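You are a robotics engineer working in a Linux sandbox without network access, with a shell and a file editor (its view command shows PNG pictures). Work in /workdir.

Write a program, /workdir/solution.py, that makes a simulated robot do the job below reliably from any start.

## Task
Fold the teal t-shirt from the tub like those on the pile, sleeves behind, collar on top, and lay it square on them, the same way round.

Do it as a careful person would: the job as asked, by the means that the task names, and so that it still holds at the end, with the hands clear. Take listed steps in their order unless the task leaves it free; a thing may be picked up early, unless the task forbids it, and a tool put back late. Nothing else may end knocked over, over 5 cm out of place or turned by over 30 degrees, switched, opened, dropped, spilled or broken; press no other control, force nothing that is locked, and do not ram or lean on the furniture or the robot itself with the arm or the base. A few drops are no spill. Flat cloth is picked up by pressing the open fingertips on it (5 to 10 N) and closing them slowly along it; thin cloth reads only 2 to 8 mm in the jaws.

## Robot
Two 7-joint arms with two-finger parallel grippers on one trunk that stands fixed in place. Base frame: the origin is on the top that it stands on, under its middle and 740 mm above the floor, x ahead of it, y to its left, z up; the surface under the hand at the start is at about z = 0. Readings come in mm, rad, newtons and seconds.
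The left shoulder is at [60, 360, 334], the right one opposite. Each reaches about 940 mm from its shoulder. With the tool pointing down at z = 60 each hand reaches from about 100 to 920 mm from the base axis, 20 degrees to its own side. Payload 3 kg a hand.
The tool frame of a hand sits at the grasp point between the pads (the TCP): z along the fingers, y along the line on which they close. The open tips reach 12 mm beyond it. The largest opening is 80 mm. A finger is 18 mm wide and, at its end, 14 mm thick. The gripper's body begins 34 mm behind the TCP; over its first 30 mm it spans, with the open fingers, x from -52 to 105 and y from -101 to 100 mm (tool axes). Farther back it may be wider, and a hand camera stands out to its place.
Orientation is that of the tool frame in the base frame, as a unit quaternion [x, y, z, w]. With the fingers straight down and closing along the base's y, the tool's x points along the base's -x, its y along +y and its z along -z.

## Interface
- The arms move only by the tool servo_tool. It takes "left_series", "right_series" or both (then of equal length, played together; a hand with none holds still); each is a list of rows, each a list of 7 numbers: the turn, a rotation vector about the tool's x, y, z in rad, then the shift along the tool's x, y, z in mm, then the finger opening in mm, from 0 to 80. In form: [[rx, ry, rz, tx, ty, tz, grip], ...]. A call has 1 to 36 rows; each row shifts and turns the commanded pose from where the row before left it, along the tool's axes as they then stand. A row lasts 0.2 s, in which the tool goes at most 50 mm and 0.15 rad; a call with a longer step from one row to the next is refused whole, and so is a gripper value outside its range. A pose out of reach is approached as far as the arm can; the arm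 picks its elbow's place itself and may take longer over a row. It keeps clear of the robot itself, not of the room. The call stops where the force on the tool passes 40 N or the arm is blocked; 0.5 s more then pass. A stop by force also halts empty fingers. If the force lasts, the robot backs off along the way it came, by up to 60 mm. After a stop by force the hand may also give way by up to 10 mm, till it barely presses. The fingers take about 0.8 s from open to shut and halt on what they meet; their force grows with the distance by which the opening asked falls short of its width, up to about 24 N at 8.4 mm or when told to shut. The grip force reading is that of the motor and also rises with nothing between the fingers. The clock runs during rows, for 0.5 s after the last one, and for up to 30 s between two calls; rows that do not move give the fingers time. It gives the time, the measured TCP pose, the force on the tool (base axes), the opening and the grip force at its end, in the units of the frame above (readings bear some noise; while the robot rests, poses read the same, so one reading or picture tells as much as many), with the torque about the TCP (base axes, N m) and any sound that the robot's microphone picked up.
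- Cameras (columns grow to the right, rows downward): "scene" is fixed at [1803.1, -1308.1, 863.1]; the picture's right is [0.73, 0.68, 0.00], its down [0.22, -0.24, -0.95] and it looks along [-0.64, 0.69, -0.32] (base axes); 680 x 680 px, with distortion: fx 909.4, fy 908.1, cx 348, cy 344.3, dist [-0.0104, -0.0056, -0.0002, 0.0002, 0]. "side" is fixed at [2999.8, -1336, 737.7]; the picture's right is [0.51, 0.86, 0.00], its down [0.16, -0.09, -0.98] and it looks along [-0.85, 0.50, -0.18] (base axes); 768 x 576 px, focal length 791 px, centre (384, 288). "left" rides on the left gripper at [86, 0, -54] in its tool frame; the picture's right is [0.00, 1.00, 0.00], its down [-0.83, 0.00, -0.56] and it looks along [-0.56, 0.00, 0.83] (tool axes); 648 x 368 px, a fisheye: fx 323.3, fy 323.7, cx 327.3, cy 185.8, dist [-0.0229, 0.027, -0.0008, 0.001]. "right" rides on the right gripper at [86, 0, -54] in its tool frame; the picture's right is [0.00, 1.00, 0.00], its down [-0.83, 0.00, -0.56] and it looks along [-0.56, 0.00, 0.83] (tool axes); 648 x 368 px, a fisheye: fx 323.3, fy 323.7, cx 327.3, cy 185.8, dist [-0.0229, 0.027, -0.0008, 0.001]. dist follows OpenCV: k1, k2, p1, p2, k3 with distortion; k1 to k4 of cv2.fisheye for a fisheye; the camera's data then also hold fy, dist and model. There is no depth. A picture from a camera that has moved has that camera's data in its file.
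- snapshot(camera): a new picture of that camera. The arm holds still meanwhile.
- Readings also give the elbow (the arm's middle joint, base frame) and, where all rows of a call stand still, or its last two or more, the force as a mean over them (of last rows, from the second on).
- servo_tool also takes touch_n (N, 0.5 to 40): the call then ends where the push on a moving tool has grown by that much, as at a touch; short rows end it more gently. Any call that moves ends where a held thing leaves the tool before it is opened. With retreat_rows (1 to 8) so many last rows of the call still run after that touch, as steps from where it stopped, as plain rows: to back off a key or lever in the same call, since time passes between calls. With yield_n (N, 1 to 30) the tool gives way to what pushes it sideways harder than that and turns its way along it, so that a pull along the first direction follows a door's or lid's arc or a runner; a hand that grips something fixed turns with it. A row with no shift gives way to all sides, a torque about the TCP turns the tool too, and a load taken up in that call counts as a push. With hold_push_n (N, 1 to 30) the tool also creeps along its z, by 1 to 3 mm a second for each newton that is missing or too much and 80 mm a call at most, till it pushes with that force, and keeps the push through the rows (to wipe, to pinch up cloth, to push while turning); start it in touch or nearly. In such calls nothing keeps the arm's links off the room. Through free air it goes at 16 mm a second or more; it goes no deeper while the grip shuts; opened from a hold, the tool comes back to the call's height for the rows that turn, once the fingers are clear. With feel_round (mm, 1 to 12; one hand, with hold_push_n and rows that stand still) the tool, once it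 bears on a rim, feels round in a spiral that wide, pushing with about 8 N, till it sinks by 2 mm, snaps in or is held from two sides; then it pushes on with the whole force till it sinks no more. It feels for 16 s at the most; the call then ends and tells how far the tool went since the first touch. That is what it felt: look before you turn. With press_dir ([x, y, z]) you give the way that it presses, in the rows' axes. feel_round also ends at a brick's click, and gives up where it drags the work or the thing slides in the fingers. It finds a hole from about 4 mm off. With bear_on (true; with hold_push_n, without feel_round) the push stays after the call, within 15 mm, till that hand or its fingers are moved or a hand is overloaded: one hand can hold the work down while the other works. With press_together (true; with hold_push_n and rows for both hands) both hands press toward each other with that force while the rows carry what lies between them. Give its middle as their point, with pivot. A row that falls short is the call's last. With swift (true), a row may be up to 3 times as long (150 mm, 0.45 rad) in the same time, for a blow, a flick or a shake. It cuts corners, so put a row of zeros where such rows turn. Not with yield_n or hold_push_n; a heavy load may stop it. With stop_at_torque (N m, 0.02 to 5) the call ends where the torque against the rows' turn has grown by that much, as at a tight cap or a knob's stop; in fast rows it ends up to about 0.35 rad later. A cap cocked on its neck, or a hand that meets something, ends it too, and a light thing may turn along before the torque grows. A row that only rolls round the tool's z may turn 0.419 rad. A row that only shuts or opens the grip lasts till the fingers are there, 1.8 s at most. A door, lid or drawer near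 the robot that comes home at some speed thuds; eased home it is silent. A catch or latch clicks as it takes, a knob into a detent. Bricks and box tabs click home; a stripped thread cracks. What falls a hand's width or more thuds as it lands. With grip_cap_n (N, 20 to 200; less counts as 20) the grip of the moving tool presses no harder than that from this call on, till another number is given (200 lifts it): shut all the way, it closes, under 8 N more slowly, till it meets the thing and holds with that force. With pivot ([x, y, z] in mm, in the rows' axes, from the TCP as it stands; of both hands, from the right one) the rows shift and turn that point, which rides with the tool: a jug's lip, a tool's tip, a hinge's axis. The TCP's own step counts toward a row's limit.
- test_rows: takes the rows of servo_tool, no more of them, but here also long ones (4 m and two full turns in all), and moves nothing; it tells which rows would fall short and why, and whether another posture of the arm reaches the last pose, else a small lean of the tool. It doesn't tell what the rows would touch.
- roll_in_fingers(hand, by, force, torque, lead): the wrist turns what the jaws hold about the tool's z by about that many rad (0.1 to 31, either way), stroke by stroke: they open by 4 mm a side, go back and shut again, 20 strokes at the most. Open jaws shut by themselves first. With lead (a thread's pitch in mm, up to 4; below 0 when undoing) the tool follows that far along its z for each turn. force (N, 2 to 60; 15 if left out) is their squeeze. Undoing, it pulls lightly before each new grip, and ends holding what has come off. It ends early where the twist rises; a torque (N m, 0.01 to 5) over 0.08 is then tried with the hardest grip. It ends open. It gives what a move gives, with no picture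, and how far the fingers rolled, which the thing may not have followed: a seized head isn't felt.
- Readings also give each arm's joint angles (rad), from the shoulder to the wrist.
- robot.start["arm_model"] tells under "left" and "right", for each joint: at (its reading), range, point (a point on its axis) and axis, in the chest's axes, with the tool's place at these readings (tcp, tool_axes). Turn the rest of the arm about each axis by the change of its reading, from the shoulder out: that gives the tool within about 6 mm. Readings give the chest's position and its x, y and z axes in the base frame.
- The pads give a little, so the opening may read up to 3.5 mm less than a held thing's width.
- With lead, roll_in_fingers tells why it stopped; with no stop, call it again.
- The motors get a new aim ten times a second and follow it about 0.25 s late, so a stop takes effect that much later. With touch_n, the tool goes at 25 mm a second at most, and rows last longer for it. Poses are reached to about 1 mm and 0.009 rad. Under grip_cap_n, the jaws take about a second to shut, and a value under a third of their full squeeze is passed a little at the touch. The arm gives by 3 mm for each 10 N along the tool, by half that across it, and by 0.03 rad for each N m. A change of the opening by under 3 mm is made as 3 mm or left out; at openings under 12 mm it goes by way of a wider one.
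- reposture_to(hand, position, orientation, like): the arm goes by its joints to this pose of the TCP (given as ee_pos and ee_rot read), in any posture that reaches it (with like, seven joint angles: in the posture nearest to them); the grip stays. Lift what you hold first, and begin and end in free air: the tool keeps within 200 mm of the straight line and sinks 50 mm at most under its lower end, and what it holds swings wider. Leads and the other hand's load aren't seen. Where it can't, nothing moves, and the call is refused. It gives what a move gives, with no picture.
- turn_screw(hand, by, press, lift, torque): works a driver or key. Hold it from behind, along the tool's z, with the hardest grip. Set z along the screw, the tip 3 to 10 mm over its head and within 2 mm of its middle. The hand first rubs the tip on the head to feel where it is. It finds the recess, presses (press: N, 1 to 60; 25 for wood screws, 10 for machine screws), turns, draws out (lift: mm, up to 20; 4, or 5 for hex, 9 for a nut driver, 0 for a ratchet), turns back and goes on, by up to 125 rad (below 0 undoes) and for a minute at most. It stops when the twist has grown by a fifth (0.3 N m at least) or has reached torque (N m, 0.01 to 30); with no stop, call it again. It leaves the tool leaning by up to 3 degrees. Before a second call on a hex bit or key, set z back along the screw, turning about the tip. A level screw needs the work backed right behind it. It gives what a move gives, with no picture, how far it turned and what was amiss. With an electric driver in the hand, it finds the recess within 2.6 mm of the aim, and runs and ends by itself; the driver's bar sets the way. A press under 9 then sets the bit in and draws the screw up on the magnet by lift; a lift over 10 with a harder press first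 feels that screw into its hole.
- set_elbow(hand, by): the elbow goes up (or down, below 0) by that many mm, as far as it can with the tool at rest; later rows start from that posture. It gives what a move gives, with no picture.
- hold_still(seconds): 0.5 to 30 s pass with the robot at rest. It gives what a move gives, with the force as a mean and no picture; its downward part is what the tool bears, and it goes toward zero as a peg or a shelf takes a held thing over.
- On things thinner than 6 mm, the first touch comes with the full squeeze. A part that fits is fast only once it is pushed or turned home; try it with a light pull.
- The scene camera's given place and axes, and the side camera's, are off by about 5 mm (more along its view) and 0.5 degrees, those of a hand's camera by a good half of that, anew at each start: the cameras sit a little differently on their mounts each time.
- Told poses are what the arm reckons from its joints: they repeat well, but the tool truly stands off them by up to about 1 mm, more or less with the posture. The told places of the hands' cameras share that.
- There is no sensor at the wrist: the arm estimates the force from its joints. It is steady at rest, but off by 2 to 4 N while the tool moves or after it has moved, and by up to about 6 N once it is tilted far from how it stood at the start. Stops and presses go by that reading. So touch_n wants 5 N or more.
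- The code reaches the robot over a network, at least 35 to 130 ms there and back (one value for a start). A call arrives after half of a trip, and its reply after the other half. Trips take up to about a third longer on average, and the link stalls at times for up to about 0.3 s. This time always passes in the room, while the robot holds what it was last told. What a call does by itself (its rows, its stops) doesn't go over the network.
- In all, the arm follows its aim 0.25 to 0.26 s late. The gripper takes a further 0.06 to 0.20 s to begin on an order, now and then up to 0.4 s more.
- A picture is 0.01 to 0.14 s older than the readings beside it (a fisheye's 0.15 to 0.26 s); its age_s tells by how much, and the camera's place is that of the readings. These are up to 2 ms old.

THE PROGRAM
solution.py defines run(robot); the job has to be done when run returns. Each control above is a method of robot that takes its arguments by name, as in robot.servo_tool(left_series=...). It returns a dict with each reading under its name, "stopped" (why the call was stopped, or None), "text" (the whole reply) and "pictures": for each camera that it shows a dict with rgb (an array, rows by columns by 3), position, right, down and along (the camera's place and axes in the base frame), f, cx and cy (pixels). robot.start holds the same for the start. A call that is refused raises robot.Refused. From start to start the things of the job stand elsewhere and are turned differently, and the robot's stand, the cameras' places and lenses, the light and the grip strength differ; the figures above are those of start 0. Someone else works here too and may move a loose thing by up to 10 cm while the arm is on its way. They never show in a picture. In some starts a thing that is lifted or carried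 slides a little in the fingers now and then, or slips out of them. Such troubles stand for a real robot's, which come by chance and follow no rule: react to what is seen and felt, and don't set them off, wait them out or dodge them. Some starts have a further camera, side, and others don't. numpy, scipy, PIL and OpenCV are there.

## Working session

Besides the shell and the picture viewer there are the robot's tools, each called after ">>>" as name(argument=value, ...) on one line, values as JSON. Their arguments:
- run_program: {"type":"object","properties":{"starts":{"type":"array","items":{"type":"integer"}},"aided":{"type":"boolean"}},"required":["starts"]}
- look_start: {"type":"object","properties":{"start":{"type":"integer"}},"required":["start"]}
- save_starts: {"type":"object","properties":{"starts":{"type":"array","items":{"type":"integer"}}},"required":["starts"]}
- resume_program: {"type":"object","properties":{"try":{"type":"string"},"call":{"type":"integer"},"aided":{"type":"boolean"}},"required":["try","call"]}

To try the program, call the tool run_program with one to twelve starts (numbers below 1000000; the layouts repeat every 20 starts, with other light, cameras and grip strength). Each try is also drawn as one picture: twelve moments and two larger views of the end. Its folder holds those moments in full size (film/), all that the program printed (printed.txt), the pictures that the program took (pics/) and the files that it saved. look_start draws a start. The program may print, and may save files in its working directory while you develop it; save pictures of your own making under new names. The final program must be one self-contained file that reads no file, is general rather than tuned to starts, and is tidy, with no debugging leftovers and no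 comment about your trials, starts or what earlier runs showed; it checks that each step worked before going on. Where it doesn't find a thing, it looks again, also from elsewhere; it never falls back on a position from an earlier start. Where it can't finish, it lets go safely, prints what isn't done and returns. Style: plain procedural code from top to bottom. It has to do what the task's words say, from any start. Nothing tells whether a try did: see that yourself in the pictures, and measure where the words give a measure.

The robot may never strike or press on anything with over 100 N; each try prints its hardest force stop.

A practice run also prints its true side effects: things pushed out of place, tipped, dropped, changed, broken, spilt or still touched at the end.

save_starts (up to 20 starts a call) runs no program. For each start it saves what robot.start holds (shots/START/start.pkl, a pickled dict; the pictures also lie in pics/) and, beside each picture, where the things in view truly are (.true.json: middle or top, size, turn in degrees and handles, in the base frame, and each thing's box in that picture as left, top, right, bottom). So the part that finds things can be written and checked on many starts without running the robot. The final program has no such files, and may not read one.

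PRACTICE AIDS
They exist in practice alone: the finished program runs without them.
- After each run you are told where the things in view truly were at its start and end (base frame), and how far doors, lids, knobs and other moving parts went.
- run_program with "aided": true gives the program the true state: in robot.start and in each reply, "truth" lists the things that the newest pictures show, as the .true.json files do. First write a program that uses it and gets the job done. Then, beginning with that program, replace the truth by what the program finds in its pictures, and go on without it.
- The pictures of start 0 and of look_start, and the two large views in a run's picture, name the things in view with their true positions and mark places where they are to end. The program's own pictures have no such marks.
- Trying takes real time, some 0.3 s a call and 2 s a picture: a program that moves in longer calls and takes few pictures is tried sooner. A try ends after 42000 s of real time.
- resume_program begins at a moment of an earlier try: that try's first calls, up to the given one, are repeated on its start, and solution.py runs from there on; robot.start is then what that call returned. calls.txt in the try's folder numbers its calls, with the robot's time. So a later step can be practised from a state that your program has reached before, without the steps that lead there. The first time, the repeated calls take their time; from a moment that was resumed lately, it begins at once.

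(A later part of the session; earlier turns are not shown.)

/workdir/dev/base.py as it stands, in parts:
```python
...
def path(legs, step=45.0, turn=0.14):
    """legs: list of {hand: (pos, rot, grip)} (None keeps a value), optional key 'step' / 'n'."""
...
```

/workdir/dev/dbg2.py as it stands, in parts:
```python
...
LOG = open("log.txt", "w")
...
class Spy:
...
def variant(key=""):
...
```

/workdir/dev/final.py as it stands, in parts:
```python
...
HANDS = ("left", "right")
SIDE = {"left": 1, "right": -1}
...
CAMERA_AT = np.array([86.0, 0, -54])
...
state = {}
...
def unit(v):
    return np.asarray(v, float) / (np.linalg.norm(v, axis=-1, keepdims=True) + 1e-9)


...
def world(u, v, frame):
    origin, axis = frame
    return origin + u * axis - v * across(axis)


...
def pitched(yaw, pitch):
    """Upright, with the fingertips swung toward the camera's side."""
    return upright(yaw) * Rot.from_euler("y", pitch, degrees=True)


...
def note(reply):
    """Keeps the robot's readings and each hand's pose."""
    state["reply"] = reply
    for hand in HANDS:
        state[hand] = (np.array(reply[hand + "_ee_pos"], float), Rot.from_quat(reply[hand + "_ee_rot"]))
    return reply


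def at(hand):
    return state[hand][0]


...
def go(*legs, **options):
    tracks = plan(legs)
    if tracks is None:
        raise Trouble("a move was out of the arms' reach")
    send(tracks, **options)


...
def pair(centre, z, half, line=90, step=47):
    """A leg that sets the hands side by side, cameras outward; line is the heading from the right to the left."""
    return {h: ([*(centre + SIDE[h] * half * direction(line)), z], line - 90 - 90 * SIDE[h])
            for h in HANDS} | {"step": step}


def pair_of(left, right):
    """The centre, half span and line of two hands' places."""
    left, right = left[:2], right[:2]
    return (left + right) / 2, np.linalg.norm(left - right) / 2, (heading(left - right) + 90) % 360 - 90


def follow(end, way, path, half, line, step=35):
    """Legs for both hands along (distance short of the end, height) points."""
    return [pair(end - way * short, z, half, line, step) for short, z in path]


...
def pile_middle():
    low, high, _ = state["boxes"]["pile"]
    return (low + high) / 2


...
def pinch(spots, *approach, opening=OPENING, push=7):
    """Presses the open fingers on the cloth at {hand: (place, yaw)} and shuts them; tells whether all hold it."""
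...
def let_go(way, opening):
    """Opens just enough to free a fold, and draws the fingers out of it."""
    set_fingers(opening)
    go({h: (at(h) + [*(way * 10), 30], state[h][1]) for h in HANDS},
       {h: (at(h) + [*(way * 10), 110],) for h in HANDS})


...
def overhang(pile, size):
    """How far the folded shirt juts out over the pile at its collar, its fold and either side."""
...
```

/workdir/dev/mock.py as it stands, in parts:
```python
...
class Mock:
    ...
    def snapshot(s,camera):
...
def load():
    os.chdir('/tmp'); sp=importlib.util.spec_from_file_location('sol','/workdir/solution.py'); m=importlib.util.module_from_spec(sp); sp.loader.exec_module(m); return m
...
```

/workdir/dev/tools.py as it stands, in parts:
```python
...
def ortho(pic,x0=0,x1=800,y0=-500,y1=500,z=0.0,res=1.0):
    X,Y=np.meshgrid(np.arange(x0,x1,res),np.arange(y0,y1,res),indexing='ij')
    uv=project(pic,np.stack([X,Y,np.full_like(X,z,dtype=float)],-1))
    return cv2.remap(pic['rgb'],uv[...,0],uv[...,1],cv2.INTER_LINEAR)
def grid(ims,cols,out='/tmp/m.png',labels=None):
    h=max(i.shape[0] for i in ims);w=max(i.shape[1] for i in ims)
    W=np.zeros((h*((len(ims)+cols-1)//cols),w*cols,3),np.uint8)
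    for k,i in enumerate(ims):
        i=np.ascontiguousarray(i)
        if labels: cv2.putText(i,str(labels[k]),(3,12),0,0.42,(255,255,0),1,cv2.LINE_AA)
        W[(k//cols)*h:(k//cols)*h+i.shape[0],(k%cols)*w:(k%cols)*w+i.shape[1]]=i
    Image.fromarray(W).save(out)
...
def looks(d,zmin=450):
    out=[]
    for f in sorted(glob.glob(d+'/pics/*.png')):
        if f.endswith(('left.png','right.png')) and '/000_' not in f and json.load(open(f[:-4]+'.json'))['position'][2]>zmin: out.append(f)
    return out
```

```bash
cd /workdir; cat dev/dbg2.py; cat dev/v17.py; cat dev/mk.sh; cat dev/fin.py; cat dev/stages.py; cat dev/tools.py; cat dev/meas.py
```

```text
# ================================================================ development wrapper
import time, os, traceback
T0 = time.time()
LOG = open("log.txt", "w")


def _f(x):
    if isinstance(x, np.ndarray):
        return "mask%d" % area(x) if x.dtype == bool else str(np.round(x, 2 if abs(x).max() <= 1 else 0).tolist()).replace(".0", "") if x.size < 9 else "arr"
    if isinstance(x, (tuple, list)):
        return "(" + ",".join(map(_f, x)) + ")"
    if isinstance(x, dict):
        return "{" + ",".join("%s:%s" % (k, _f(v)) for k, v in x.items()) + "}"
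    if isinstance(x, (float, np.floating)):
        return "%.3g" % x
    return "rot" if isinstance(x, Rot) else str(x)


def say(*a):
    print("   ", *map(_f, a), file=LOG, flush=True)


def _log(*a):
    r = state["reply"]
    st = " | ".join("%s %d,%d,%d F%d,%d,%d w%.1f f%.0f lean%d" % (h[0], *r[h + "_ee_pos"], *r[h + "_contact_force"], r[h + "_grip_width"], r[h + "_finger_force"], np.degrees(np.arccos(min(1, -state[h][1].apply(UP)[2])))) for h in HANDS)
    print("#t=%.1f r=%d" % (r["time_s"], time.time() - T0), *a, "|", st, file=LOG, flush=True)


class Spy:
    def __init__(s, robot):
        s.robot, s.start, s.Refused = robot, robot.start, robot.Refused

    def servo_tool(s, **k):
        r = note(s.robot.servo_tool(**k))
        _log("move", len(k.get("left_series") or k["right_series"]), {a: b for a, b in k.items() if "series" not in a}, *[f"{a}: {r[a]}" for a in r if "out of reach" in a], (r["stopped"] or "")[11:80])
        return r

    def test_rows(s, **k):
        r = s.robot.test_rows(**k)
        if any("fall short" in a for a in r):
            say("test", r["text"][:300].replace("\n", " / "))
        return r

    def snapshot(s, **k):
        r = s.robot.snapshot(**k)
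        say("snap", k["camera"])
        for t in r.get("truth", []):
            if t["name"] == "teal t-shirt":
                say("truth", {a: t[a] for a in t if a not in ("name", "box", "corners")})
        return r


def trace(name, args=False):
    inner = globals()[name]

    def outer_(*a, **k):
        say(">" + name, *(a[:args] if args else ()))
        try:
            out = inner(*a, **k)
        except Trouble as t:
            say("!" + name, str(t)[:120])
            raise
        if out is not None:
            say("<" + name, out)
        return out
    globals()[name] = outer_


def variant(key=""):
    for i in range(100):
        try:
            os.mkdir("/workdir/dev/lock/%s_%d" % (key, i))
            return i
        except FileExistsError:
            pass


for _n in "take_by_cuffs shake_out take_by_end take_by_hem fling fit_shirt fold_sides measure_pile take_strip lay_on_pile overhang put_down take_off_pile choose_lay stretch".split():
    trace(_n)
trace("pinch", 1)
trace("draw_forward", 4)
_run, _survey, _shirt_in, _fold_sides = run, survey, shirt_in, fold_sides


def shirt_in(*a):
    m = _shirt_in(*a)
    say("shirt", m, "print", state.get("print"), "pilebox", state["boxes"]["pile"])
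    return m


def fold_sides(*a):
    frame, length = _fold_sides(*a)
    say("widths", np.array([[-outer(local(GRID[state["last"]], frame), u, -1), outer(local(GRID[state["last"]], frame), u, 1)] for u in (40, 130, 220, 300, 360)]).astype(int).tolist())
    return frame, length


_look = look


def look(*a):
    state["last"] = _look(*a)
    return state["last"]


def survey():
    _survey()
    say("survey", "edge", state["edge"], "centre", state["centre"], state["boxes"], "top", state["top"])
    setup()


def run(robot):
    try:
        _run(Spy(robot))
        r = pitched(90, -20)
        go({"right": (np.array([*pile_middle(), 50]) - 330 * r.apply([-0.56, 0, 0.83]) - r.apply(CAMERA_AT), r)})
        state["robot"].snapshot(camera="right")
    except Exception:
        traceback.print_exc(file=LOG)
        LOG.flush()
        print("EXC", traceback.format_exc()[-250:])


def setup():
    g = globals()
    x, y = pile_middle()
    kind = "far" if y < -400 else "close" if x < 405 else "std" if x > 510 and y < -300 else "mid"
    v = variant(kind + (str(round(x / 47)) if kind == "far" else ""))
    g["HANG_TILT"] = 20 * (v % 2)
    g["MOST_STRAIN"] = (25, 40)[v % 2]
    g["PULL_LIFT"] = (14, 6)[v % 2]
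    g["LAST_RESTART"], g["LAST_ROUND"] = 0, 190
    print("VARIANT", kind, v)
    if kind == "std":
        g["fold_and_stack"] = lambda *a: None
        g["LAST_ROUND"] = 215
        name = "shake_out" if v else "take_by_hem"
        first, done = g[name], []
        def once(*a):
            if done:
                return first(*a)
            done.append(1)
            if not v:
                return first(a[0], a[1], -a[2]) if 0 else swapped(*a)
            stretch(state["centre"], 390, 160, 235, 90)
            set_fingers(44, ["left"])
            raise Trouble("forced slip")
        def swapped(mask, outward, leftward):
            first(mask, outward, -leftward)
        g[name] = once
#!/bin/bash
# mk.sh vN [mock starts]
cd /workdir; e=$1; shift
cat dev/final.py dev/dbg2.py dev/$e.py > solution.py
rm -rf dev/lock; mkdir -m 777 dev/lock
[ $# -gt 0 ] && python3 dev/mock.py "$@" 2>&1 | tail -40
rm -rf dev/lock; mkdir -m 777 dev/lock
"""fin.py RUN [starts]: last top look and last oblique look of each try -> /tmp/m.png"""
import sys; sys.path.insert(0,'/workdir/dev')
from tools import *
run=sys.argv[1]; only=sys.argv[2:]
ds=[d for d in sorted(glob.glob(f'/workdir/runs/{run}_*'),key=lambda d:int(d.split('start')[-1])) if not only or d.split('start')[-1] in only]
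ims=[];lab=[]
for d in ds:
    s=int(d.split('start')[-1].split('_')[0]); T=json.load(open(f'/workdir/shots/{s%20}/pics/000_scene.true.json'))['things']
    x,y=[t for t in T if t['name'].startswith('folded')][0]['centre'][:2]
    fs=looks(d,150); tops=[f for f in fs if 440<load(f)['position'][2]<540 and abs(load(f)['position'][1]-y)<70]
    if len(tops)<2: continue
    im=ortho(load(tops[-1]),x-160,x+140,y-140,y+140,z=52,res=1.0)[:300,:280].copy(); cv2.rectangle(im,(140-90,160-108),(140+90,160+108),(255,0,255),1)
    o=load(fs[-1])['rgb'][20:320,170:480]
    ims.append(np.hstack([im,o]) if not os.environ.get('TOP') else im); lab.append(f's{s} '+open(d+'/printed.txt').readline().strip()[8:26])
grid(ims,4 if os.environ.get('TOP') else 2,'/tmp/m.png',lab)
"""stages.py RUN res first last starts: maps of the mat looks (python slice of them) -> /tmp/m.png"""
import sys,re; sys.path.insert(0,'/workdir/dev')
from tools import *
run,res,a,b=sys.argv[1],float(sys.argv[2]),int(sys.argv[3]),int(sys.argv[4]); ims=[];lab=[]; n=b-a
for s in sys.argv[5:]:
    d=f'/workdir/runs/{run}_start{s}'; T=json.load(open(f'/workdir/shots/{int(s)%20}/pics/000_scene.true.json'))['things']
    px,py=[t for t in T if t['name'].startswith('folded')][0]['centre'][:2]; e=px+175
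    fs=[f for f in looks(d,545)][a:b or None]
    for k in range(n):
        ims.append(ortho(load(fs[k]),e-520,e+50,py+70,py+650,z=4,res=res) if k<len(fs) else np.zeros((9,9,3),np.uint8)); lab.append(f's{s} '+os.path.basename(fs[k])[:-4] if k<len(fs) else '')
grid(ims,int(os.environ.get('C',n)),'/tmp/m.png',lab)
import json,glob,sys,os
import numpy as np, cv2
from PIL import Image
sys.path.insert(0,'/workdir/dev')
from lib import *
def load(f):
    p=json.load(open(f[:-4]+'.json'))
    p['rgb']=np.array(Image.open(f).convert('RGB'))
    return p
def ortho(pic,x0=0,x1=800,y0=-500,y1=500,z=0.0,res=1.0):
    X,Y=np.meshgrid(np.arange(x0,x1,res),np.arange(y0,y1,res),indexing='ij')
    uv=project(pic,np.stack([X,Y,np.full_like(X,z,dtype=float)],-1))
    return cv2.remap(pic['rgb'],uv[...,0],uv[...,1],cv2.INTER_LINEAR)
def grid(ims,cols,out='/tmp/m.png',labels=None):
    h=max(i.shape[0] for i in ims);w=max(i.shape[1] for i in ims)
    W=np.zeros((h*((len(ims)+cols-1)//cols),w*cols,3),np.uint8)
    for k,i in enumerate(ims):
        i=np.ascontiguousarray(i)
        if labels: cv2.putText(i,str(labels[k]),(3,12),0,0.42,(255,255,0),1,cv2.LINE_AA)
        W[(k//cols)*h:(k//cols)*h+i.shape[0],(k%cols)*w:(k%cols)*w+i.shape[1]]=i
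    Image.fromarray(W).save(out)
def outline(im,m,col=(255,0,255)):
    im=im.copy(); im[m&~ndimage.binary_erosion(m)]=col; return im
def looks(d,zmin=450):
    out=[]
    for f in sorted(glob.glob(d+'/pics/*.png')):
        if f.endswith(('left.png','right.png')) and '/000_' not in f and json.load(open(f[:-4]+'.json'))['position'][2]>zmin: out.append(f)
    return out
"""meas.py RUN: final outline against the pile (mm): collar end, fold end, -y and +y edges at the shoulders and at the fold; strip widths."""
import sys,re; sys.path.insert(0,'/workdir/dev')
from tools import *
run=sys.argv[1]
for d in sorted(glob.glob(f'/workdir/runs/{run}_*'),key=lambda d:int(d.split('start')[-1])):
    s=int(d.split('start')[-1]); T=json.load(open(f'/workdir/shots/{s%20}/pics/000_scene.true.json'))['things']
    px,py=[t for t in T if t['name'].startswith('folded')][0]['centre'][:2]
    fs=looks(d,150); near=[f for f in fs if abs(load(f)['position'][1]-py)<25 and 'right' in f]
    if len(near)<3: continue
    def edges(f,z):
        im=ortho(load(f),px-220,px+180,py-170,py+150,z=z,res=1.0); m=teal(im); m=ndimage.binary_fill_holes(ndimage.binary_opening(m,iterations=2)); L,_=ndimage.label(m); m=L==L[220,170]
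        q=np.argwhere(m)-[220,170]; e=lambda a,b:(q[(q[:,0]>a)&(q[:,0]<b),1].min(),q[(q[:,0]>a)&(q[:,0]<b),1].max())
        return np.array([q[:,0].min(),q[:,0].max(),*e(-125,-50),*e(-30,20),*e(50,100)])
    a=edges(near[0],36); b=edges(near[-1],52); c=np.array([a[:2].mean()]*2+[a[2:].mean()]*6)
    W=re.findall(r'widths.*',open(d+'/log.txt').read()) if os.path.exists(d+'/log.txt') else ['']
    print(s,open(d+'/printed.txt').readline().strip()[8:40],'| pile',(a-c).round().astype(int)[:4],'| end',(b-c).round().astype(int),W[-1][7:].replace('.0','') if W else '')
```

```bash
cd /workdir; cat dev/mock.py; cat runs/017_start134/calls.txt | cut -c1-160; nproc; free -g
```

```text
"""Kinematic stand-in for the robot: catches crashes, over-long rows and reach trouble before a slow run. Hand pictures are drawn from a flat map."""
import pickle,json,sys,os,numpy as np,importlib.util,cv2
from scipy.spatial.transform import Rotation as Rot
sys.path.insert(0,'/workdir/dev'); import lib
class Refused(Exception): pass
SH={'left':np.array([60,360,334.]),'right':np.array([60,-360,334.])}
def chain(h,p,r):
    z=r.apply([0,0,1]); top=p-207*z; t=SH[h]-top; side=t-(t@z)*z; w=top+88*side/np.linalg.norm(side)
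    d=w-SH[h]; L=min(np.linalg.norm(d),718); d/=np.linalg.norm(d); a=(326.6**2-392.8**2+L*L)/(2*L); up=np.array([0,0,1.])-d[2]*d; up/=np.linalg.norm(up)
    e=SH[h]+a*d+np.sqrt(max(326.6**2-a*a,0))*up
    P=[SH[h]-[0,0,k] for k in (300,200,100)]+list(np.linspace(SH[h],e,5))+list(np.linspace(e,w,7)[1:])+[top-40*z,top+20*z,top+80*z]
    return np.array(P),np.array([85]*3+[85,70,70,70,80]+[75,65,70,75,80,80]+[50,50,50.])
class Mock:
    Refused=Refused
    def __init__(s,n):
        s.start=pickle.load(open(f'/workdir/shots/{n}/start.pkl','rb'))
        s.start['truth']=json.load(open(f'/workdir/shots/{n}/pics/000_scene.true.json'))['things']
        s.st={k:v for k,v in s.start.items() if k!='pictures'}; s.polys=lambda s:[]; s.gap=1e9; s.warn=set()
    def servo_tool(s,left_series=None,right_series=None,swift=False,**kw):
        k=3 if swift else 1
        if left_series and right_series: assert len(left_series)==len(right_series)
        tr={}
        s.st['stopped']=None
        if kw.get('touch_n'):
            s.st['stopped']='stopped in row: touch'
            if left_series: left_series,right_series=left_series[:7],right_series[:7]
            else: right_series=right_series[:22]
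        for h,rows in (('left',left_series),('right',right_series)):
            p=np.array(s.st[h+'_ee_pos'],float); r=Rot.from_quat(s.st[h+'_ee_rot']); tr[h]=[(p,r)]
            if not rows: continue
            assert 1<=len(rows)<=36
            json.dumps(rows); tr[h]=[]
            for w in rows:
                assert np.linalg.norm(w[3:6])<=50*k and np.linalg.norm(w[:3])<=0.15*k and 0<=w[6]<=80,w
                p=p+r.apply(w[3:6]); r=r*Rot.from_rotvec(w[:3]); tr[h].append((p,r))
                z=r.apply([0,0,1]); t=SH[h]-(p-207*z); al=t@z; d=np.hypot(al,np.linalg.norm(t-al*z)-88)
                if not 222<d<712: s.warn.add('t=%.0f %s wrist %d'%(s.st['time_s'],h,round(d,-1)))
                x=r.apply([-1,0,0]); az=np.degrees(np.arctan2(*(p-SH[h])[1::-1])); sg=1 if h=='left' else -1
                q=(np.degrees(np.arctan2(x[1],x[0]))-az+45*sg+180)%360-180
                if abs(q)>155: s.warn.add('t=%.0f %s q7'%(s.st['time_s'],h))
            if h=='left' and rows[-1][6]==44 and s.st['left_grip_width']<6 and not right_series: s.moved=p[:2]
            s.st[h+'_ee_pos']=p.round(1).tolist(); s.st[h+'_ee_rot']=r.as_quat().tolist(); s.st[h+'_grip_width']=max(rows[-1][6],5.5)
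        B=np.array([[x,y,z] for x,y in ((-52,-100),(-52,100),(-52,0),(45,100),(45,-100),(105,0)) for z in (-34,-64)]+[[0,0,0]]+[[x,y,z] for x,y in ((50,0),(-50,0),(0,50),(0,-50)) for z in (-130,-200,-280)],float)
        for i in range(max(map(len,tr.values()))):
            a,b=(tr[h][min(i,len(tr[h])-1)] for h in SH)
            g=np.linalg.norm((a[0]+a[1].apply(B))[:,None]-(b[0]+b[1].apply(B)),axis=-1).min()
            if g<0 and min(a[0][2],b[0][2])>-1: s.warn.add('t=%.0f hands %d'%(s.st['time_s'],round(g,-1)))
            (pa,ra),(pb,rb)=chain('left',*a),chain('right',*b)
            g=(np.linalg.norm(pa[:,None]-pb,axis=-1)-ra[:,None]-rb)
            g[-3:,-3:]=99; g=g.min()
            if g<-6: s.warn.add('t=%.0f ARMS %d'%(s.st['time_s'],round(g,-1)))
        s.st['time_s']+=0.5+0.2*len(left_series or right_series)
        return dict(s.st,pictures={})
    def test_rows(s,**kw): return dict(s.st,**{'every row is in reach':''})
    def snapshot(s,camera):
        pic=dict(s.start['pictures'][camera])
        if camera in SH:
            p=np.array(s.st[camera+'_ee_pos']); r=Rot.from_quat(s.st[camera+'_ee_rot'])
            pic.update(position=p+r.apply([86,0,-54]),right=r.apply([0,1,0]),down=r.apply([-.826,0,-.564]),along=r.apply([-.564,0,.826]))
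            im=np.full((368,648,3),(190,140,90),np.uint8)
            for poly,z,col in s.polys(s):
                poly=np.array(poly,float); poly=np.concatenate([np.linspace(a,b,12) for a,b in zip(poly,np.roll(poly,-1,0))])
                cv2.fillPoly(im,[lib.project(pic,np.c_[poly,np.full(len(poly),z)]).round().astype(np.int32)],col)
            pic['rgb']=im
        return dict(time_s=s.st['time_s'],truth=s.st['truth'],pictures={camera:pic})
def load():
    os.chdir('/tmp'); sp=importlib.util.spec_from_file_location('sol','/workdir/solution.py'); m=importlib.util.module_from_spec(sp); sp.loader.exec_module(m); return m
if __name__=='__main__':
    for n in sys.argv[1:]:
        m=load(); r=Mock(int(n)); r.mod=m; Z={'st':'heap'}
        T=r.start['truth']; px,py=[t for t in T if t['name'].startswith('folded')][0]['centre'][:2]; tx,ty=[t for t in T if 'tub' in t['name']][0]['centre'][:2]
        sh=[t for t in T if t['name']=='teal t-shirt'][0]; N,F=np.array(sh['own_corners'])[2:,:2]
        rect=lambda x,y,w,h:[(x-w,y-h),(x+w,y-h),(x+w,y+h),(x-w,y+h)]
        def after(name,f):
            inner=getattr(m,name)
            def g(*a,**k):
                out=inner(*a,**k); f(out); return out
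            setattr(m,name,g)
        after('choose_lay',lambda o:Z.update(end=o)); after('shake_out',lambda o:Z.update(st='laid')); after('fling',lambda o:Z.update(st='flat'))
        after('fold_under',lambda o:Z.update(st='half' if Z['st']=='flat' else 'strip')); after('lay_on_pile',lambda o:Z.update(st='done'))
        def polys(s):
            st=Z['st']; TE=(40,110,100)
            out=[(rect(px-6,py+359,177,227),0,(110,108,108)),(rect(tx,ty,150,115),30,(235,225,210)),(rect(px,py,108,90),34,TE),(rect(px+85,py,10,40),42,(200,40,30))]
            a=getattr(s,'moved',F)-N; a=a/np.linalg.norm(a); nn=np.array([-a[1],a[0]])
            if st=='done': return out
            if st=='heap': return out+[([N+a*u+nn*v for u,v in [(-18,-4),(-10,25),(-5,70),(70,110),(150,165),(220,82),(216,9),(180,-50),(110,-115),(60,-70),(20,-50),(-10,-25)]],4,TE)]
            end,way,_=Z['end']; e=np.array([-way[1],way[0]])
            if st=='laid': return out+[([end-way*u-e*v for u,v in [(-20,215),(130,195),(255,195),(280,-95),(130,-150),(-20,-215)]],4,TE)]
            full=m.HALF_OUTLINE[::-1]; cut=[(0,81),(398,81),(419,46),(406,0)]
            L,R={'flat':(full,full),'half':(cut,full),'strip':(cut,cut)}[st]
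            return out+[([end-way*(u-33)+e*v for u,v in L+[(u,-v) for u,v in R[::-1]]],4,TE),([end-way*(u-20)+e*v for u,v in rect(250,0,40,40)],4,(200,40,30))]
        r.polys=polys
        import time; t0=time.process_time(); m.run(r); L=open('/tmp/log.txt').read().split('\n')
        print(n,'t=%.0f cpu=%.0f'%(r.st['time_s'],time.process_time()-t0),[l.split()[1] for l in L if '<choose' in l or '<lay_on' in l],[l.split()[3] for l in L if 'swift' in l],' '.join(sorted(r.warn)))
1 0.3 s test_rows
2 5.9 s servo_tool
3 6.1 s snapshot
4 6.4 s test_rows
5 10.2 s servo_tool
6 10.4 s test_rows
7 16.4 s servo_tool
8 16.6 s test_rows
9 20.7 s servo_tool
10 20.8 s snapshot
11 22.3 s test_rows
12 26.2 s servo_tool
13 28.2 s servo_tool
14 28.4 s test_rows
15 30.0 s servo_tool
16 30.2 s test_rows
17 33.6 s servo_tool
18 33.8 s snapshot
19 34.1 s test_rows
20 38.8 s servo_tool
21 40.8 s servo_tool
22 41.3 s test_rows
23 44.9 s servo_tool
24 45.0 s test_rows
25 50.4 s servo_tool
26 50.9 s test_rows
27 54.1 s servo_tool
28 54.4 s test_rows
29 58.4 s servo_tool
30 60.0 s servo_tool
31 60.2 s test_rows
32 64.1 s servo_tool
33 64.2 s snapshot
34 64.7 s test_rows
35 69.7 s servo_tool
36 76.1 s servo_tool
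37 76.6 s test_rows
38 79.8 s servo_tool
39 80.0 s test_rows
40 83.0 s servo_tool
41 83.2 s test_rows
42 86.6 s servo_tool
43 87.8 s servo_tool
44 88.0 s test_rows
45 91.9 s servo_tool
46 92.0 s snapshot
47 93.5 s test_rows
48 99.7 s servo_tool
49 106.1 s servo_tool
50 106.5 s test_rows
51 111.6 s servo_tool
52 112.8 s servo_tool
53 113.0 s test_rows
54 114.3 s servo_tool
55 114.5 s test_rows
56 120.4 s servo_tool
57 120.5 s snapshot
58 121.0 s test_rows
59 125.8 s servo_tool
60 129.0 s servo_tool
61 129.3 s test_rows
62 134.6 s servo_tool
63 135.8 s servo_tool
64 136.0 s test_rows
65 137.4 s servo_tool
66 137.6 s test_rows
67 143.5 s servo_tool
68 143.6 s snapshot
69 144.0 s test_rows
70 146.6 s servo_tool
71 146.7 s snapshot
72 147.1 s test_rows
73 151.9 s servo_tool
74 154.7 s servo_tool
75 155.1 s test_rows
76 161.3 s servo_tool
77 162.4 s servo_tool
78 162.6 s test_rows
79 163.8 s servo_tool
80 164.0 s test_rows
81 165.9 s servo_tool
82 166.1 s test_rows
83 169.5 s servo_tool
84 169.7 s snapshot
85 171.0 s servo_tool
86 171.2 s test_rows
87 174.2 s servo_tool
88 174.4 s test_rows
89 176.2 s servo_tool
90 176.3 s snapshot
2
               total        used        free      shared  buff/cache   available
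Mem:               3           0           3           0           0           3
Swap:              0           0           0
```

```bash
cd /workdir; python3 dev/fin.py 017; python3 dev/meas.py 017; tail -42 runs/017_start134/log.txt | cut -c1-220
```

```text
    snap right
    truth {centre:(437,0,8),top_z:32,own_corners:((638,-143,2),(662,44,2),(315,-21,1),(339,-136,1)),lies_open:0.65,neck:(245,53,2)}
    shirt mask96952 print 6.27e+03 pilebox ([372, -382],[594, -188],38.6)
    >pinch {left:([277, -34],-4.88),right:([633, -64],175)}
#t=125.8 r=4605 move 21 {}  | l 275,-33,18 F0,0,-1 w40.0 f0 lean0 | r 630,-64,18 F0,0,0 w39.8 f0 lean0
#t=129.0 r=4758 move 5 {'hold_push_n': 7, 'grip_cap_n': 20}  | l 276,-33,14 F0,0,4 w4.1 f22 lean0 | r 631,-63,16 F0,-1,7 w5.2 f22 lean0
    <pinch True
#t=134.6 r=5006 move 23 {}  | l 273,-33,27 F1,0,-1 w4.1 f22 lean0 | r 633,-64,26 F0,0,0 w5.0 f22 lean0
#t=135.8 r=5051 move 1 {}  | l 273,-33,27 F0,0,-2 w26.0 f0 lean0 | r 633,-64,26 F0,0,0 w26.0 f0 lean0
#t=137.4 r=5100 move 3 {}  | l 272,-43,137 F0,1,0 w26.0 f0 lean0 | r 632,-74,136 F0,0,0 w26.0 f0 lean0
#t=143.5 r=5129 move 26 {}  | l 377,478,422 F-1,1,-1 w79.9 f0 lean0 | r 406,68,475 F-1,0,0 w79.8 f0 lean24
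    snap right
    truth {centre:(439,21,9),top_z:26,own_corners:((656,-25,10),(666,37,2),(322,-31,1),(330,91,8)),lies_open:0.48,neck:(244,36,2)}
    shirt mask70940 print 7.08e+03 pilebox ([370, -386],[596, -188],38.6)
    <fold_sides (([653, 5],[-1, 09]),420)
    widths ((-85,83),(-83,83),(-83,84),(-83,85),(-85,82))
    >measure_pile
#t=146.6 r=5145 move 10 {}  | l 380,479,419 F0,0,0 w79.9 f0 lean0 | r 445,-287,434 F0,1,0 w79.8 f0 lean24
    snap right
    truth {centre:(439,21,9),top_z:26,own_corners:((656,-25,10),(666,37,2),(322,-31,1),(330,91,8)),lies_open:0.48,neck:(244,36,2)}
    <measure_pile (([484, -274],[-1, 0]),[217, 181])
    >lay_on_pile
    >take_strip
    >pinch {left:([460, 78],-95.4),right:([450, -31],84.6)}
#t=151.9 r=5186 move 21 {}  | l 458,78,18 F0,0,0 w44.0 f0 lean8 | r 449,-30,19 F0,0,1 w43.8 f0 lean0
#t=154.7 r=5349 move 5 {'hold_push_n': 8, 'grip_cap_n': 20}  | l 458,78,17 F0,-1,8 w5.5 f15 lean7 | r 449,-29,17 F0,1,7 w7.1 f17 lean0
    <pinch True
#t=161.3 r=5740 move 23 {}  | l 576,-218,65 F-1,1,0 w5.5 f15 lean16 | r 576,-329,65 F-1,1,3 w7.1 f17 lean3
#t=162.4 r=5832 move 1 {}  | l 576,-218,65 F0,0,0 w32.3 f0 lean16 | r 576,-329,65 F0,2,1 w32.1 f0 lean3
#t=163.8 r=5929 move 3 {}  | l 585,-218,175 F-1,1,0 w32.3 f0 lean16 | r 585,-329,175 F1,0,0 w32.2 f0 lean4
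#t=165.9 r=5943 move 6 {}  | l 443,-35,300 F0,-1,0 w32.3 f0 lean0 | r 443,-314,299 F0,0,0 w32.2 f0 lean0
    <lay_on_pile 0
    >overhang
#t=169.5 r=5962 move 14 {}  | l 380,480,422 F0,0,-1 w79.9 f0 lean0 | r 448,-274,435 F0,0,0 w79.9 f0 lean23
    snap right
    truth {centre:(484,-277,54),top_z:78,own_corners:((381,-338,55),(377,-233,48),(417,-286,47),(435,-227,72)),lies_open:0.27,neck:(377,-276,49)}
    <overhang [12, -4, 14, 16]
#t=171.0 r=5974 move 1 {}  | l 380,480,421 F0,0,-1 w60.1 f0 lean0 | r 448,-274,435 F0,0,0 w60.1 f0 lean23
#t=174.2 r=5991 move 12 {}  | l 380,479,419 F1,1,-2 w79.9 f0 lean0 | r 380,-480,420 F1,0,0 w79.9 f0 lean0
#t=176.2 r=6001 move 5 {}  | l 380,479,419 F1,0,-2 w79.9 f0 lean0 | r 483,-442,222 F0,0,1 w79.9 f0 lean19
    snap right
    truth {centre:(484,-277,54),top_z:78,own_corners:((381,-338,55),(377,-233,48),(417,-286,47),(435,-227,72)),lies_open:0.27,neck:(377,-276,49)}
```

View /tmp/m.png

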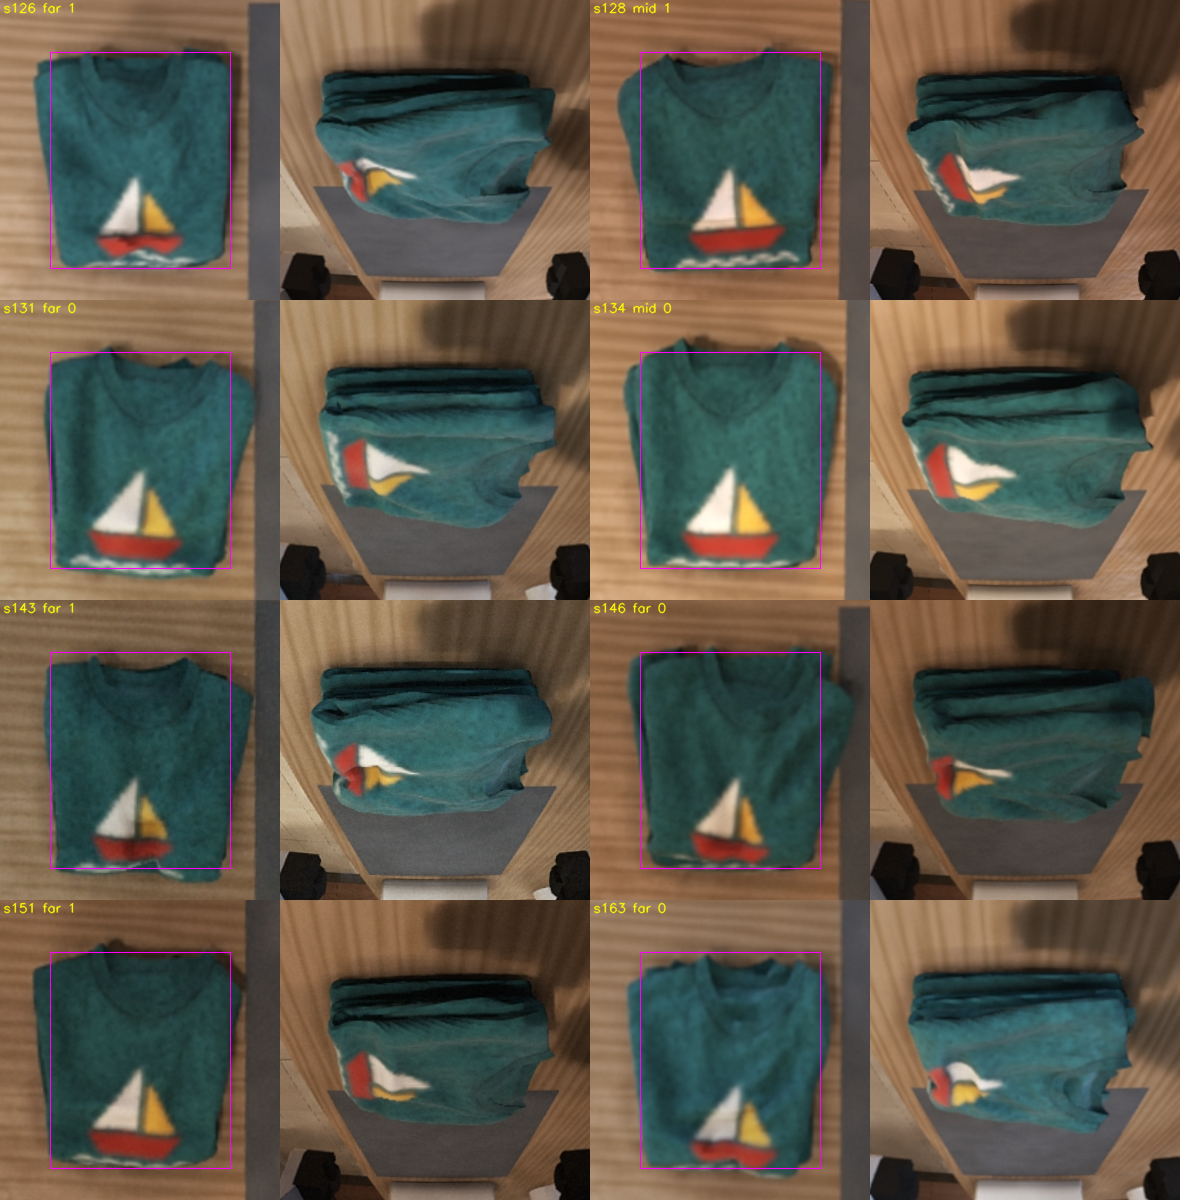

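```bash
cd /workdir; grep -h "survey" runs/017_start134/log.txt runs/017_start131/log.txt runs/017_start128/log.txt; for s in 126 128 131 134 143 146 151 163; do echo $s $(grep -h "widths" runs/017_start$s/log.txt) $(grep -h "<overhang" runs/017_start$s/log.txt) $(grep -h -A9 ">take_strip" runs/017_start$s/log.txt | grep -o "w[0-9.]* f[0-9]* lean[0-9]*" | sed -n 3,6p); done; which gcc cc clang; python3 -c "import mujoco" ; python3 -c "import numba"
```

```text
    survey edge 654 centre [464, 68] {tub:([332, 326],[652, 638],72),pile:([370, -388],[596, -190],38.6)} top 38.6
    survey edge 608 centre [418, -84] {tub:([260, 174],[592, 464],72),pile:([326, -546],[552, -342],38.1)} top 38.1
    survey edge 656 centre [466, 165] {tub:([324, 424],[654, 744],72),pile:([370, -286],[596, -94],37.9)} top 37.9
126 widths ((-89,88),(-86,87),(-81,84),(-84,83),(-82,81)) <overhang [3, -4, 2, 13] w7.4 f19 lean7 w7.1 f20 lean0 w6.5 f23 lean41 w7.0 f20 lean0
128 widths ((-82,81),(-82,81),(-78,82),(-80,79),(-81,78)) <overhang [4, -1, 15, 18] w6.7 f19 lean8 w6.4 f28 lean0 w6.2 f23 lean14 w6.4 f29 lean3
131 widths ((-88,87),(-86,85),(-82,84),(-81,81),(-82,79)) <overhang [7, 4, 25, 4] w6.2 f24 lean7 w5.5 f16 lean0 w6.0 f22 lean34 w5.8 f16 lean4
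134 widths ((-85,83),(-83,83),(-83,84),(-83,85),(-85,82)) <overhang [12, -4, 14, 16] w5.5 f15 lean7 w7.1 f17 lean0 w5.5 f15 lean16 w7.1 f17 lean3
143 widths ((-89,90),(-90,91),(-89,88),(-87,88),(-86,89)) <overhang [-4, 9, 20, 4] w6.8 f16 lean8 w5.7 f17 lean0 w6.2 f15 lean44 w5.7 f17 lean0
146 widths ((-87,88),(-85,84),(-83,82),(-82,82),(-80,81)) <overhang [7, -4, 36, 11] w6.6 f23 lean8 w6.8 f20 lean4 w6.4 f23 lean37 w6.8 f20 lean0
151 widths ((-85,84),(-85,84),(-81,84),(-80,80),(-82,76)) <overhang [6, -0, 18, 8] w5.6 f19 lean8 w6.2 f20 lean0 w5.4 f17 lean33 w6.2 f21 lean3
163 widths ((-85,86),(-86,84),(-82,84),(-82,84),(-83,82)) <overhang [-3, 5, 14, 6] w3.7 f20 lean8 w6.5 f18 lean0 w43.7 f0 lean8 w6.5 f18 lean0which: no gcc in (/usr/local/sbin:/usr/local/bin:/usr/sbin:/usr/bin:/sbin:/bin)
which: no cc in (/usr/local/sbin:/usr/local/bin:/usr/sbin:/usr/bin:/sbin:/bin)
which: no clang in (/usr/local/sbin:/usr/local/bin:/usr/sbin:/usr/bin:/sbin:/bin)
Traceback (most recent call last):
  File "<string>", line 1, in <module>
    import numba
ModuleNotFoundError: No module named 'numba'
```

```bash
cd /workdir; python3 -c "import mujoco; print(mujoco.__version__)"
cat > dev/v18.py <<'E'


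def setup():
    pass


def run(robot):
    import re
    spy = Spy(robot)
    a = np.array
    state.update({"robot": spy, "grip": dict.fromkeys(HANDS, 80), "on pile": False, "edge": 654, "centre": a([464., 68]), "top": 41.0,
                  "boxes": {"tub": (a([332., 326]), a([652., 638]), 72), "pile": (a([376., -364]), a([592., -184]), 41)}})
    note(robot.start)
    strip, length, pile, size = (a([653., 5]), unit([-0.996, 0.092])), 420, (a([484., -274]), a([-1., 0])), a([217., 181])
    v = int(open("/workdir/dev/first.txt").read()) + variant()
    lane, tilt, extra, slack = VARIANTS[v]
    print("VARIANT", v, VARIANTS[v], time.strftime("%H:%M"))
    try:
        hang, top, way = size[0] - 6, state["top"], -pile[1]
        spots = {h: world(length - hang - 10, SIDE[h] * lane, strip) for h in HANDS}
        centre, half, line = pair_of(*spots.values())
        def leaned(leg, t):
            return leg | {h: (leg[h][0], pitched(leg[h][1], -t)) for h in HANDS}
        ok = pinch({h: (spots[h], pitched(line - 90 - 90 * SIDE[h], -tilt)) for h in HANDS}, pair(centre, 280, 140, line), opening=44, push=8)
        centre, half, line = pair_of(at("left"), at("right"))
        end = world(15 - size[0] / 2, 0, pile)
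        t = max(16, tilt + extra)
        over, = follow(end, way, [(hang + 13, top + hang + 24)], half - slack, 90, 42)
        down = follow(end, way, [(15, top + 36), (0, top + 30)], half + 1, 90, 42)
        go(leaned(pair(centre, top + hang + 24, half - slack, line), tilt + extra), leaned(over, t), {})
        spy.snapshot(camera="scene")
        go(*(leaned(l, max(16, tilt)) for l in down))
        state["on pile"] = True
        let_go(way, 32)
        go(pair(pile[0] + [-40, 100], 300, 140))
        print("jut", overhang(pile, size).round())
        r = pitched(90, -20)
        go({"right": (np.array([*pile_middle(), 50]) - 330 * r.apply([-0.56, 0, 0.83]) - r.apply(CAMERA_AT), r)})
        spy.snapshot(camera="right")
    except Exception:
        traceback.print_exc(file=LOG)
        LOG.flush()
        print("EXC", traceback.format_exc()[-250:])
    print(time.strftime("%H:%M"))


VARIANTS = [(42, 17, 0, -1), (55, 8, 22, -1), (42, 17, 14, 5)]
E
echo 0 > dev/first.txt; dev/mk.sh v18; python3 - <<'E'
import sys; sys.path.insert(0,'/workdir/dev')
import mock, numpy as np
for i in range(3):
    m=mock.load(); r=mock.Mock(14); r.polys=lambda s:[([(376,-364),(592,-364),(592,-184),(376,-184)],40,(40,110,100)),([(560,-304),(580,-304),(580,-244),(560,-244)],40,(200,40,30))]
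    r.start['left_ee_pos']=r.st['left_ee_pos']=[380,479,419]; r.start['right_ee_pos']=r.st['right_ee_pos']=[445,-287,434]
    m.run(r); print(r.warn)
E
cat /tmp/log.txt | cut -c1-200; dev/mk.sh v18
```

```text
3.10.0
VARIANT 0 (42, 17, 0, -1) 20:50
jut [-2. -2. -2. -2.]
20:50
set()
VARIANT 1 (55, 8, 22, -1) 20:50
jut [-2. -2. -2. -2.]
20:50
set()
VARIANT 2 (42, 17, 14, 5) 20:50
jut [-2. -2. -2. -2.]
20:50
set()
    >pinch {left:([459, 65],rot),right:([451, -19],rot)}
#t=4.5 r=0 move 20 {}  | l 458,65,18 F0,0,0 w44.0 f0 lean16 | r 451,-18,18 F0,0,0 w44.0 f0 lean16
#t=6.0 r=0 move 5 {'hold_push_n': 8, 'grip_cap_n': 20}  | l 458,65,18 F0,0,0 w5.5 f0 lean16 | r 451,-18,18 F0,0,0 w5.5 f0 lean16
    <pinch True
#t=9.5 r=0 move 15 {}  | l 353,-237,276 F0,0,0 w5.5 f0 lean31 | r 353,-311,276 F0,0,0 w5.5 f0 lean31
    snap scene
    truth {centre:(463,200,31),top_z:101,own_corners:((454,233,8),(446,207,1),(375,146,1),(565,223,2)),lies_open:0.21,neck:(479,155,2)}
#t=11.6 r=0 move 8 {}  | l 577,-231,71 F0,0,0 w5.5 f0 lean16 | r 577,-317,71 F0,0,0 w5.5 f0 lean16
#t=12.3 r=0 move 1 {}  | l 577,-231,71 F0,0,0 w32.0 f0 lean16 | r 577,-317,71 F0,0,0 w32.0 f0 lean16
#t=13.4 r=0 move 3 {}  | l 587,-231,181 F0,0,0 w32.0 f0 lean20 | r 587,-317,181 F0,0,0 w32.0 f0 lean7
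#t=15.1 r=0 move 6 {}  | l 444,-34,300 F0,0,0 w32.0 f0 lean0 | r 444,-314,300 F0,0,0 w32.0 f0 lean0
    >overhang
#t=18.4 r=0 move 14 {}  | l 380,480,420 F0,0,0 w80.0 f0 lean0 | r 447,-274,435 F0,0,0 w80.0 f0 lean23
    snap right
    truth {centre:(463,200,31),top_z:101,own_corners:((454,233,8),(446,207,1),(375,146,1),(565,223,2)),lies_open:0.21,neck:(479,155,2)}
    <overhang [-2, -2, -2, -2]
#t=21.5 r=0 move 13 {}  | l 380,480,420 F0,0,0 w80.0 f0 lean0 | r 484,-442,222 F0,0,0 w80.0 f0 lean19
    snap right
    truth {centre:(463,200,31),top_z:101,own_corners:((454,233,8),(446,207,1),(375,146,1),(565,223,2)),lies_open:0.21,neck:(479,155,2)}
```

>>> resume_program(try="017_start134", call=70, aided=true)

```text
start 134: the program ran to its end; ended at 178 s after 19 calls; force stops 1, the hardest at 40 N; side effects: none; picture: runs/018_start134/film.png
truly, at the start (base frame, mm): teal t-shirt middle [463.0, 200.0, 31.0], its own corners (two of the hem, then the upper outer ends) [[454.0, 233.0, 8.0], [446.0, 207.0, 1.0], [375.0, 146.0, 1.0], [565.0, 223.0, 2.0]], the middle of its top edge [479.0, 155.0, 2.0], 21% lying open; white washing tub middle [498.0, 463.0, 35.0], turned 90.0 degrees; folded teal t-shirt middle [484.0, -275.0, 31.0], turned 91.0 degrees; folded teal t-shirt middle [485.0, -278.0, 10.0], turned 89.0 degrees
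truly, at the end (base frame, mm): teal t-shirt middle [490.0, -276.0, 57.0], its own corners (two of the hem, then the upper outer ends) [[390.0, -329.0, 52.0], [403.0, -237.0, 59.0], [448.0, -293.0, 52.0], [434.0, -231.0, 78.0]], the middle of its top edge [383.0, -269.0, 44.0], 27% lying open; folded teal t-shirt middle [484.0, -275.0, 31.0], turned 91.0 degrees; folded teal t-shirt middle [485.0, -278.0, 10.0], turned 89.0 degrees; white washing tub middle [498.0, 463.0, 35.0], turned 90.0 degrees
VARIANT 0 (42, 17, 0, -1) 21:38
jut [ 6. -2.  6. 12.]
21:46
```

>>> resume_program(try="017_start134", call=70, aided=true)

```text
start 134: the program ran to its end; ended at 159 s after 10 calls; force stops 0; side effects: child tee is still touched; picture: runs/019_start134/film.png
truly, at the start (base frame, mm): teal t-shirt middle [463.0, 200.0, 31.0], its own corners (two of the hem, then the upper outer ends) [[454.0, 233.0, 8.0], [446.0, 207.0, 1.0], [375.0, 146.0, 1.0], [565.0, 223.0, 2.0]], the middle of its top edge [479.0, 155.0, 2.0], 21% lying open; white washing tub middle [498.0, 463.0, 35.0], turned 90.0 degrees; folded teal t-shirt middle [484.0, -275.0, 31.0], turned 91.0 degrees; folded teal t-shirt middle [485.0, -278.0, 10.0], turned 89.0 degrees
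truly, at the end (base frame, mm): teal t-shirt middle [353.0, -273.0, 175.0], its own corners (two of the hem, then the upper outer ends) [[373.0, -290.0, 69.0], [382.0, -253.0, 64.0], [393.0, -286.0, 110.0], [315.0, -231.0, 136.0]], the middle of its top edge [341.0, -268.0, 70.0], 11% lying open; folded teal t-shirt middle [484.0, -275.0, 31.0], turned 91.0 degrees; folded teal t-shirt middle [485.0, -278.0, 10.0], turned 89.0 degrees
VARIANT 1 (55, 8, 22, -1) 21:49
EXC un
    go(*(leaned(l, max(16, tilt)) for l in down))
    ~~^^^^^^^^^^^^^^^^^^^^^^^^^^^^^^^^^^^^^^^^^^^
  File "solution.py", line 275, in go
    raise Trouble("a move was out of the arms' reach")
<run_path>.Trouble: a move was out of the arms' reach

21:53
```

```bash
ls /workdir/runs | tail -4
```

```text
017_start156
017_start163
018_start134
019_start134
```

```bash
cd /workdir; cut -c1-220 runs/018_start134/log.txt; cut -c1-420 runs/019_start134/log.txt | head -24; ls runs/018_start134/pics runs/019_start134/pics
cat > dev/res.py <<'E'
"""res.py tries...: hanging view, top view, oblique view of resumed tests -> /tmp/m.png"""
import sys; sys.path.insert(0,'/workdir/dev')
from tools import *
ims=[];lab=[]
for t in sys.argv[1:]:
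    d=glob.glob(f'/workdir/runs/{t}_*' if '_' not in t else f'/workdir/runs/{t}')[0]
    s=int(d.split('start')[-1]); T=json.load(open(f'/workdir/shots/{s%20}/pics/000_scene.true.json'))['things']
    x,y=[t for t in T if t['name'].startswith('folded')][0]['centre'][:2]
    fs=looks(d,150); tops=[f for f in fs if 440<load(f)['position'][2]<540 and abs(load(f)['position'][1]-y)<70]
    im=ortho(load(tops[-1]),x-160,x+140,y-140,y+140,z=52,res=1.0)[:300,:280].copy(); cv2.rectangle(im,(140-90,160-108),(140+90,160+108),(255,0,255),1)
    o=load(fs[-1])['rgb'][20:320,170:480]
    ims.append(np.hstack([im,o])); lab.append(os.path.basename(d)[:3]+' '+open(d+'/printed.txt').readline().strip()[8:50])
grid(ims,2,'/tmp/m.png',lab)
E
python3 dev/res.py 017_start134 018
```

```text
    >pinch {left:([459, 65],rot),right:([451, -19],rot)}
#t=151.9 r=2708 move 21 {}  | l 457,65,18 F0,1,3 w44.0 f0 lean16 | r 450,-17,19 F0,0,2 w43.8 f0 lean16
#t=158.4 r=2864 move 5 {'hold_push_n': 8, 'grip_cap_n': 20}  | l 457,65,18 F0,0,9 w5.6 f17 lean17 | r 450,-16,18 F-1,0,8 w7.6 f8 lean16
    <pinch True
#t=163.2 r=2996 move 15 {}  | l 355,-232,273 F-1,0,0 w5.5 f16 lean16 | r 354,-317,270 F1,0,0 w7.1 f8 lean17
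    snap scene
    truth {centre:(353,-275,169),top_z:281,own_corners:((353,-320,57),(377,-232,57),(362,-287,105),(326,-222,126)),lies_open:0.11,neck:(325,-261,63)}
#t=165.8 r=3081 move 8 {}  | l 576,-232,71 F0,-1,0 w5.6 f16 lean17 | r 578,-316,71 F0,0,1 w7.1 f8 lean16
#t=167.0 r=3120 move 1 {}  | l 577,-232,71 F0,0,0 w31.5 f0 lean17 | r 577,-316,71 F0,0,0 w32.1 f0 lean17
#t=168.6 r=3160 move 3 {}  | l 587,-232,181 F0,-1,0 w31.6 f0 lean18 | r 588,-315,181 F-1,-1,0 w32.1 f0 lean15
#t=170.6 r=3167 move 6 {}  | l 444,-32,298 F0,1,-1 w31.6 f0 lean0 | r 443,-315,298 F0,0,0 w32.1 f0 lean0
    >overhang
#t=174.2 r=3178 move 14 {}  | l 381,478,421 F0,0,-2 w79.9 f0 lean0 | r 448,-273,436 F0,0,0 w79.8 f0 lean23
    snap right
    truth {centre:(490,-276,57),top_z:84,own_corners:((390,-329,52),(403,-237,59),(448,-293,52),(434,-231,78)),lies_open:0.27,neck:(383,-269,44)}
    <overhang [6, -2, 6, 12]
#t=177.9 r=3190 move 13 {}  | l 381,478,421 F0,0,-1 w79.9 f0 lean0 | r 486,-441,221 F0,0,0 w79.8 f0 lean20
    snap right
    truth {centre:(490,-276,57),top_z:84,own_corners:((390,-329,52),(403,-237,59),(448,-293,52),(434,-231,78)),lies_open:0.27,neck:(383,-269,44)}
    >pinch {left:([460, 78],rot),right:([450, -31],rot)}
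#t=151.8 r=36 move 21 {}  | l 458,78,18 F0,1,0 w44.0 f0 lean8 | r 448,-30,18 F0,-1,2 w43.8 f0 lean8
#t=154.6 r=126 move 5 {'hold_push_n': 8, 'grip_cap_n': 20}  | l 459,77,17 F1,-1,8 w5.7 f16 lean7 | r 449,-28,17 F-1,0,8 w6.9 f19 lean8
    <pinch True
#t=158.5 r=253 move 15 {}  | l 353,-218,273 F-1,0,0 w4.8 f14 lean29 | r 352,-328,273 F0,-1,0 w6.7 f19 lean29
    snap scene
    truth {centre:(354,-273,175),top_z:284,own_corners:((383,-293,70),(382,-251,64),(397,-284,110),(316,-231,136)),lies_open:0.11,neck:(344,-266,71)}
    test left hand would fall short: row 6 (row 6: the arm would meet the other arm; short by 19.0 mm and 0.017 rad; another posture of the arm reaches the last pose)
    test left hand would fall short: row 6 (row 6: the arm would meet the other arm; short by 19.0 mm and 0.017 rad; another posture of the arm reaches the last pose)
    test left hand would fall short: row 6 (row 6: the arm would meet the other arm; short by 19.0 mm and 0.017 rad; another posture of the arm reaches the last pose)
    test left hand would fall short: row 6 (row 6: the arm would meet the other arm; short by 19.0 mm and 0.017 rad; another posture of the arm reaches the last pose)
Traceback (most recent call last):
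  File "solution.py", line 1061, in run
    go(*(leaned(l, max(16, tilt)) for l in down))
    ~~^^^^^^^^^^^^^^^^^^^^^^^^^^^^^^^^^^^^^^^^^^^
  File "solution.py", line 275, in go
    raise Trouble("a move was out of the arms' reach")
<run_path>.Trouble: a move was out of the arms' reach
runs/018_start134/pics:
101_scene.json
101_scene.png
112_right.json
112_right.png
115_right.json
115_right.png

runs/019_start134/pics:
101_scene.json
101_scene.png
```

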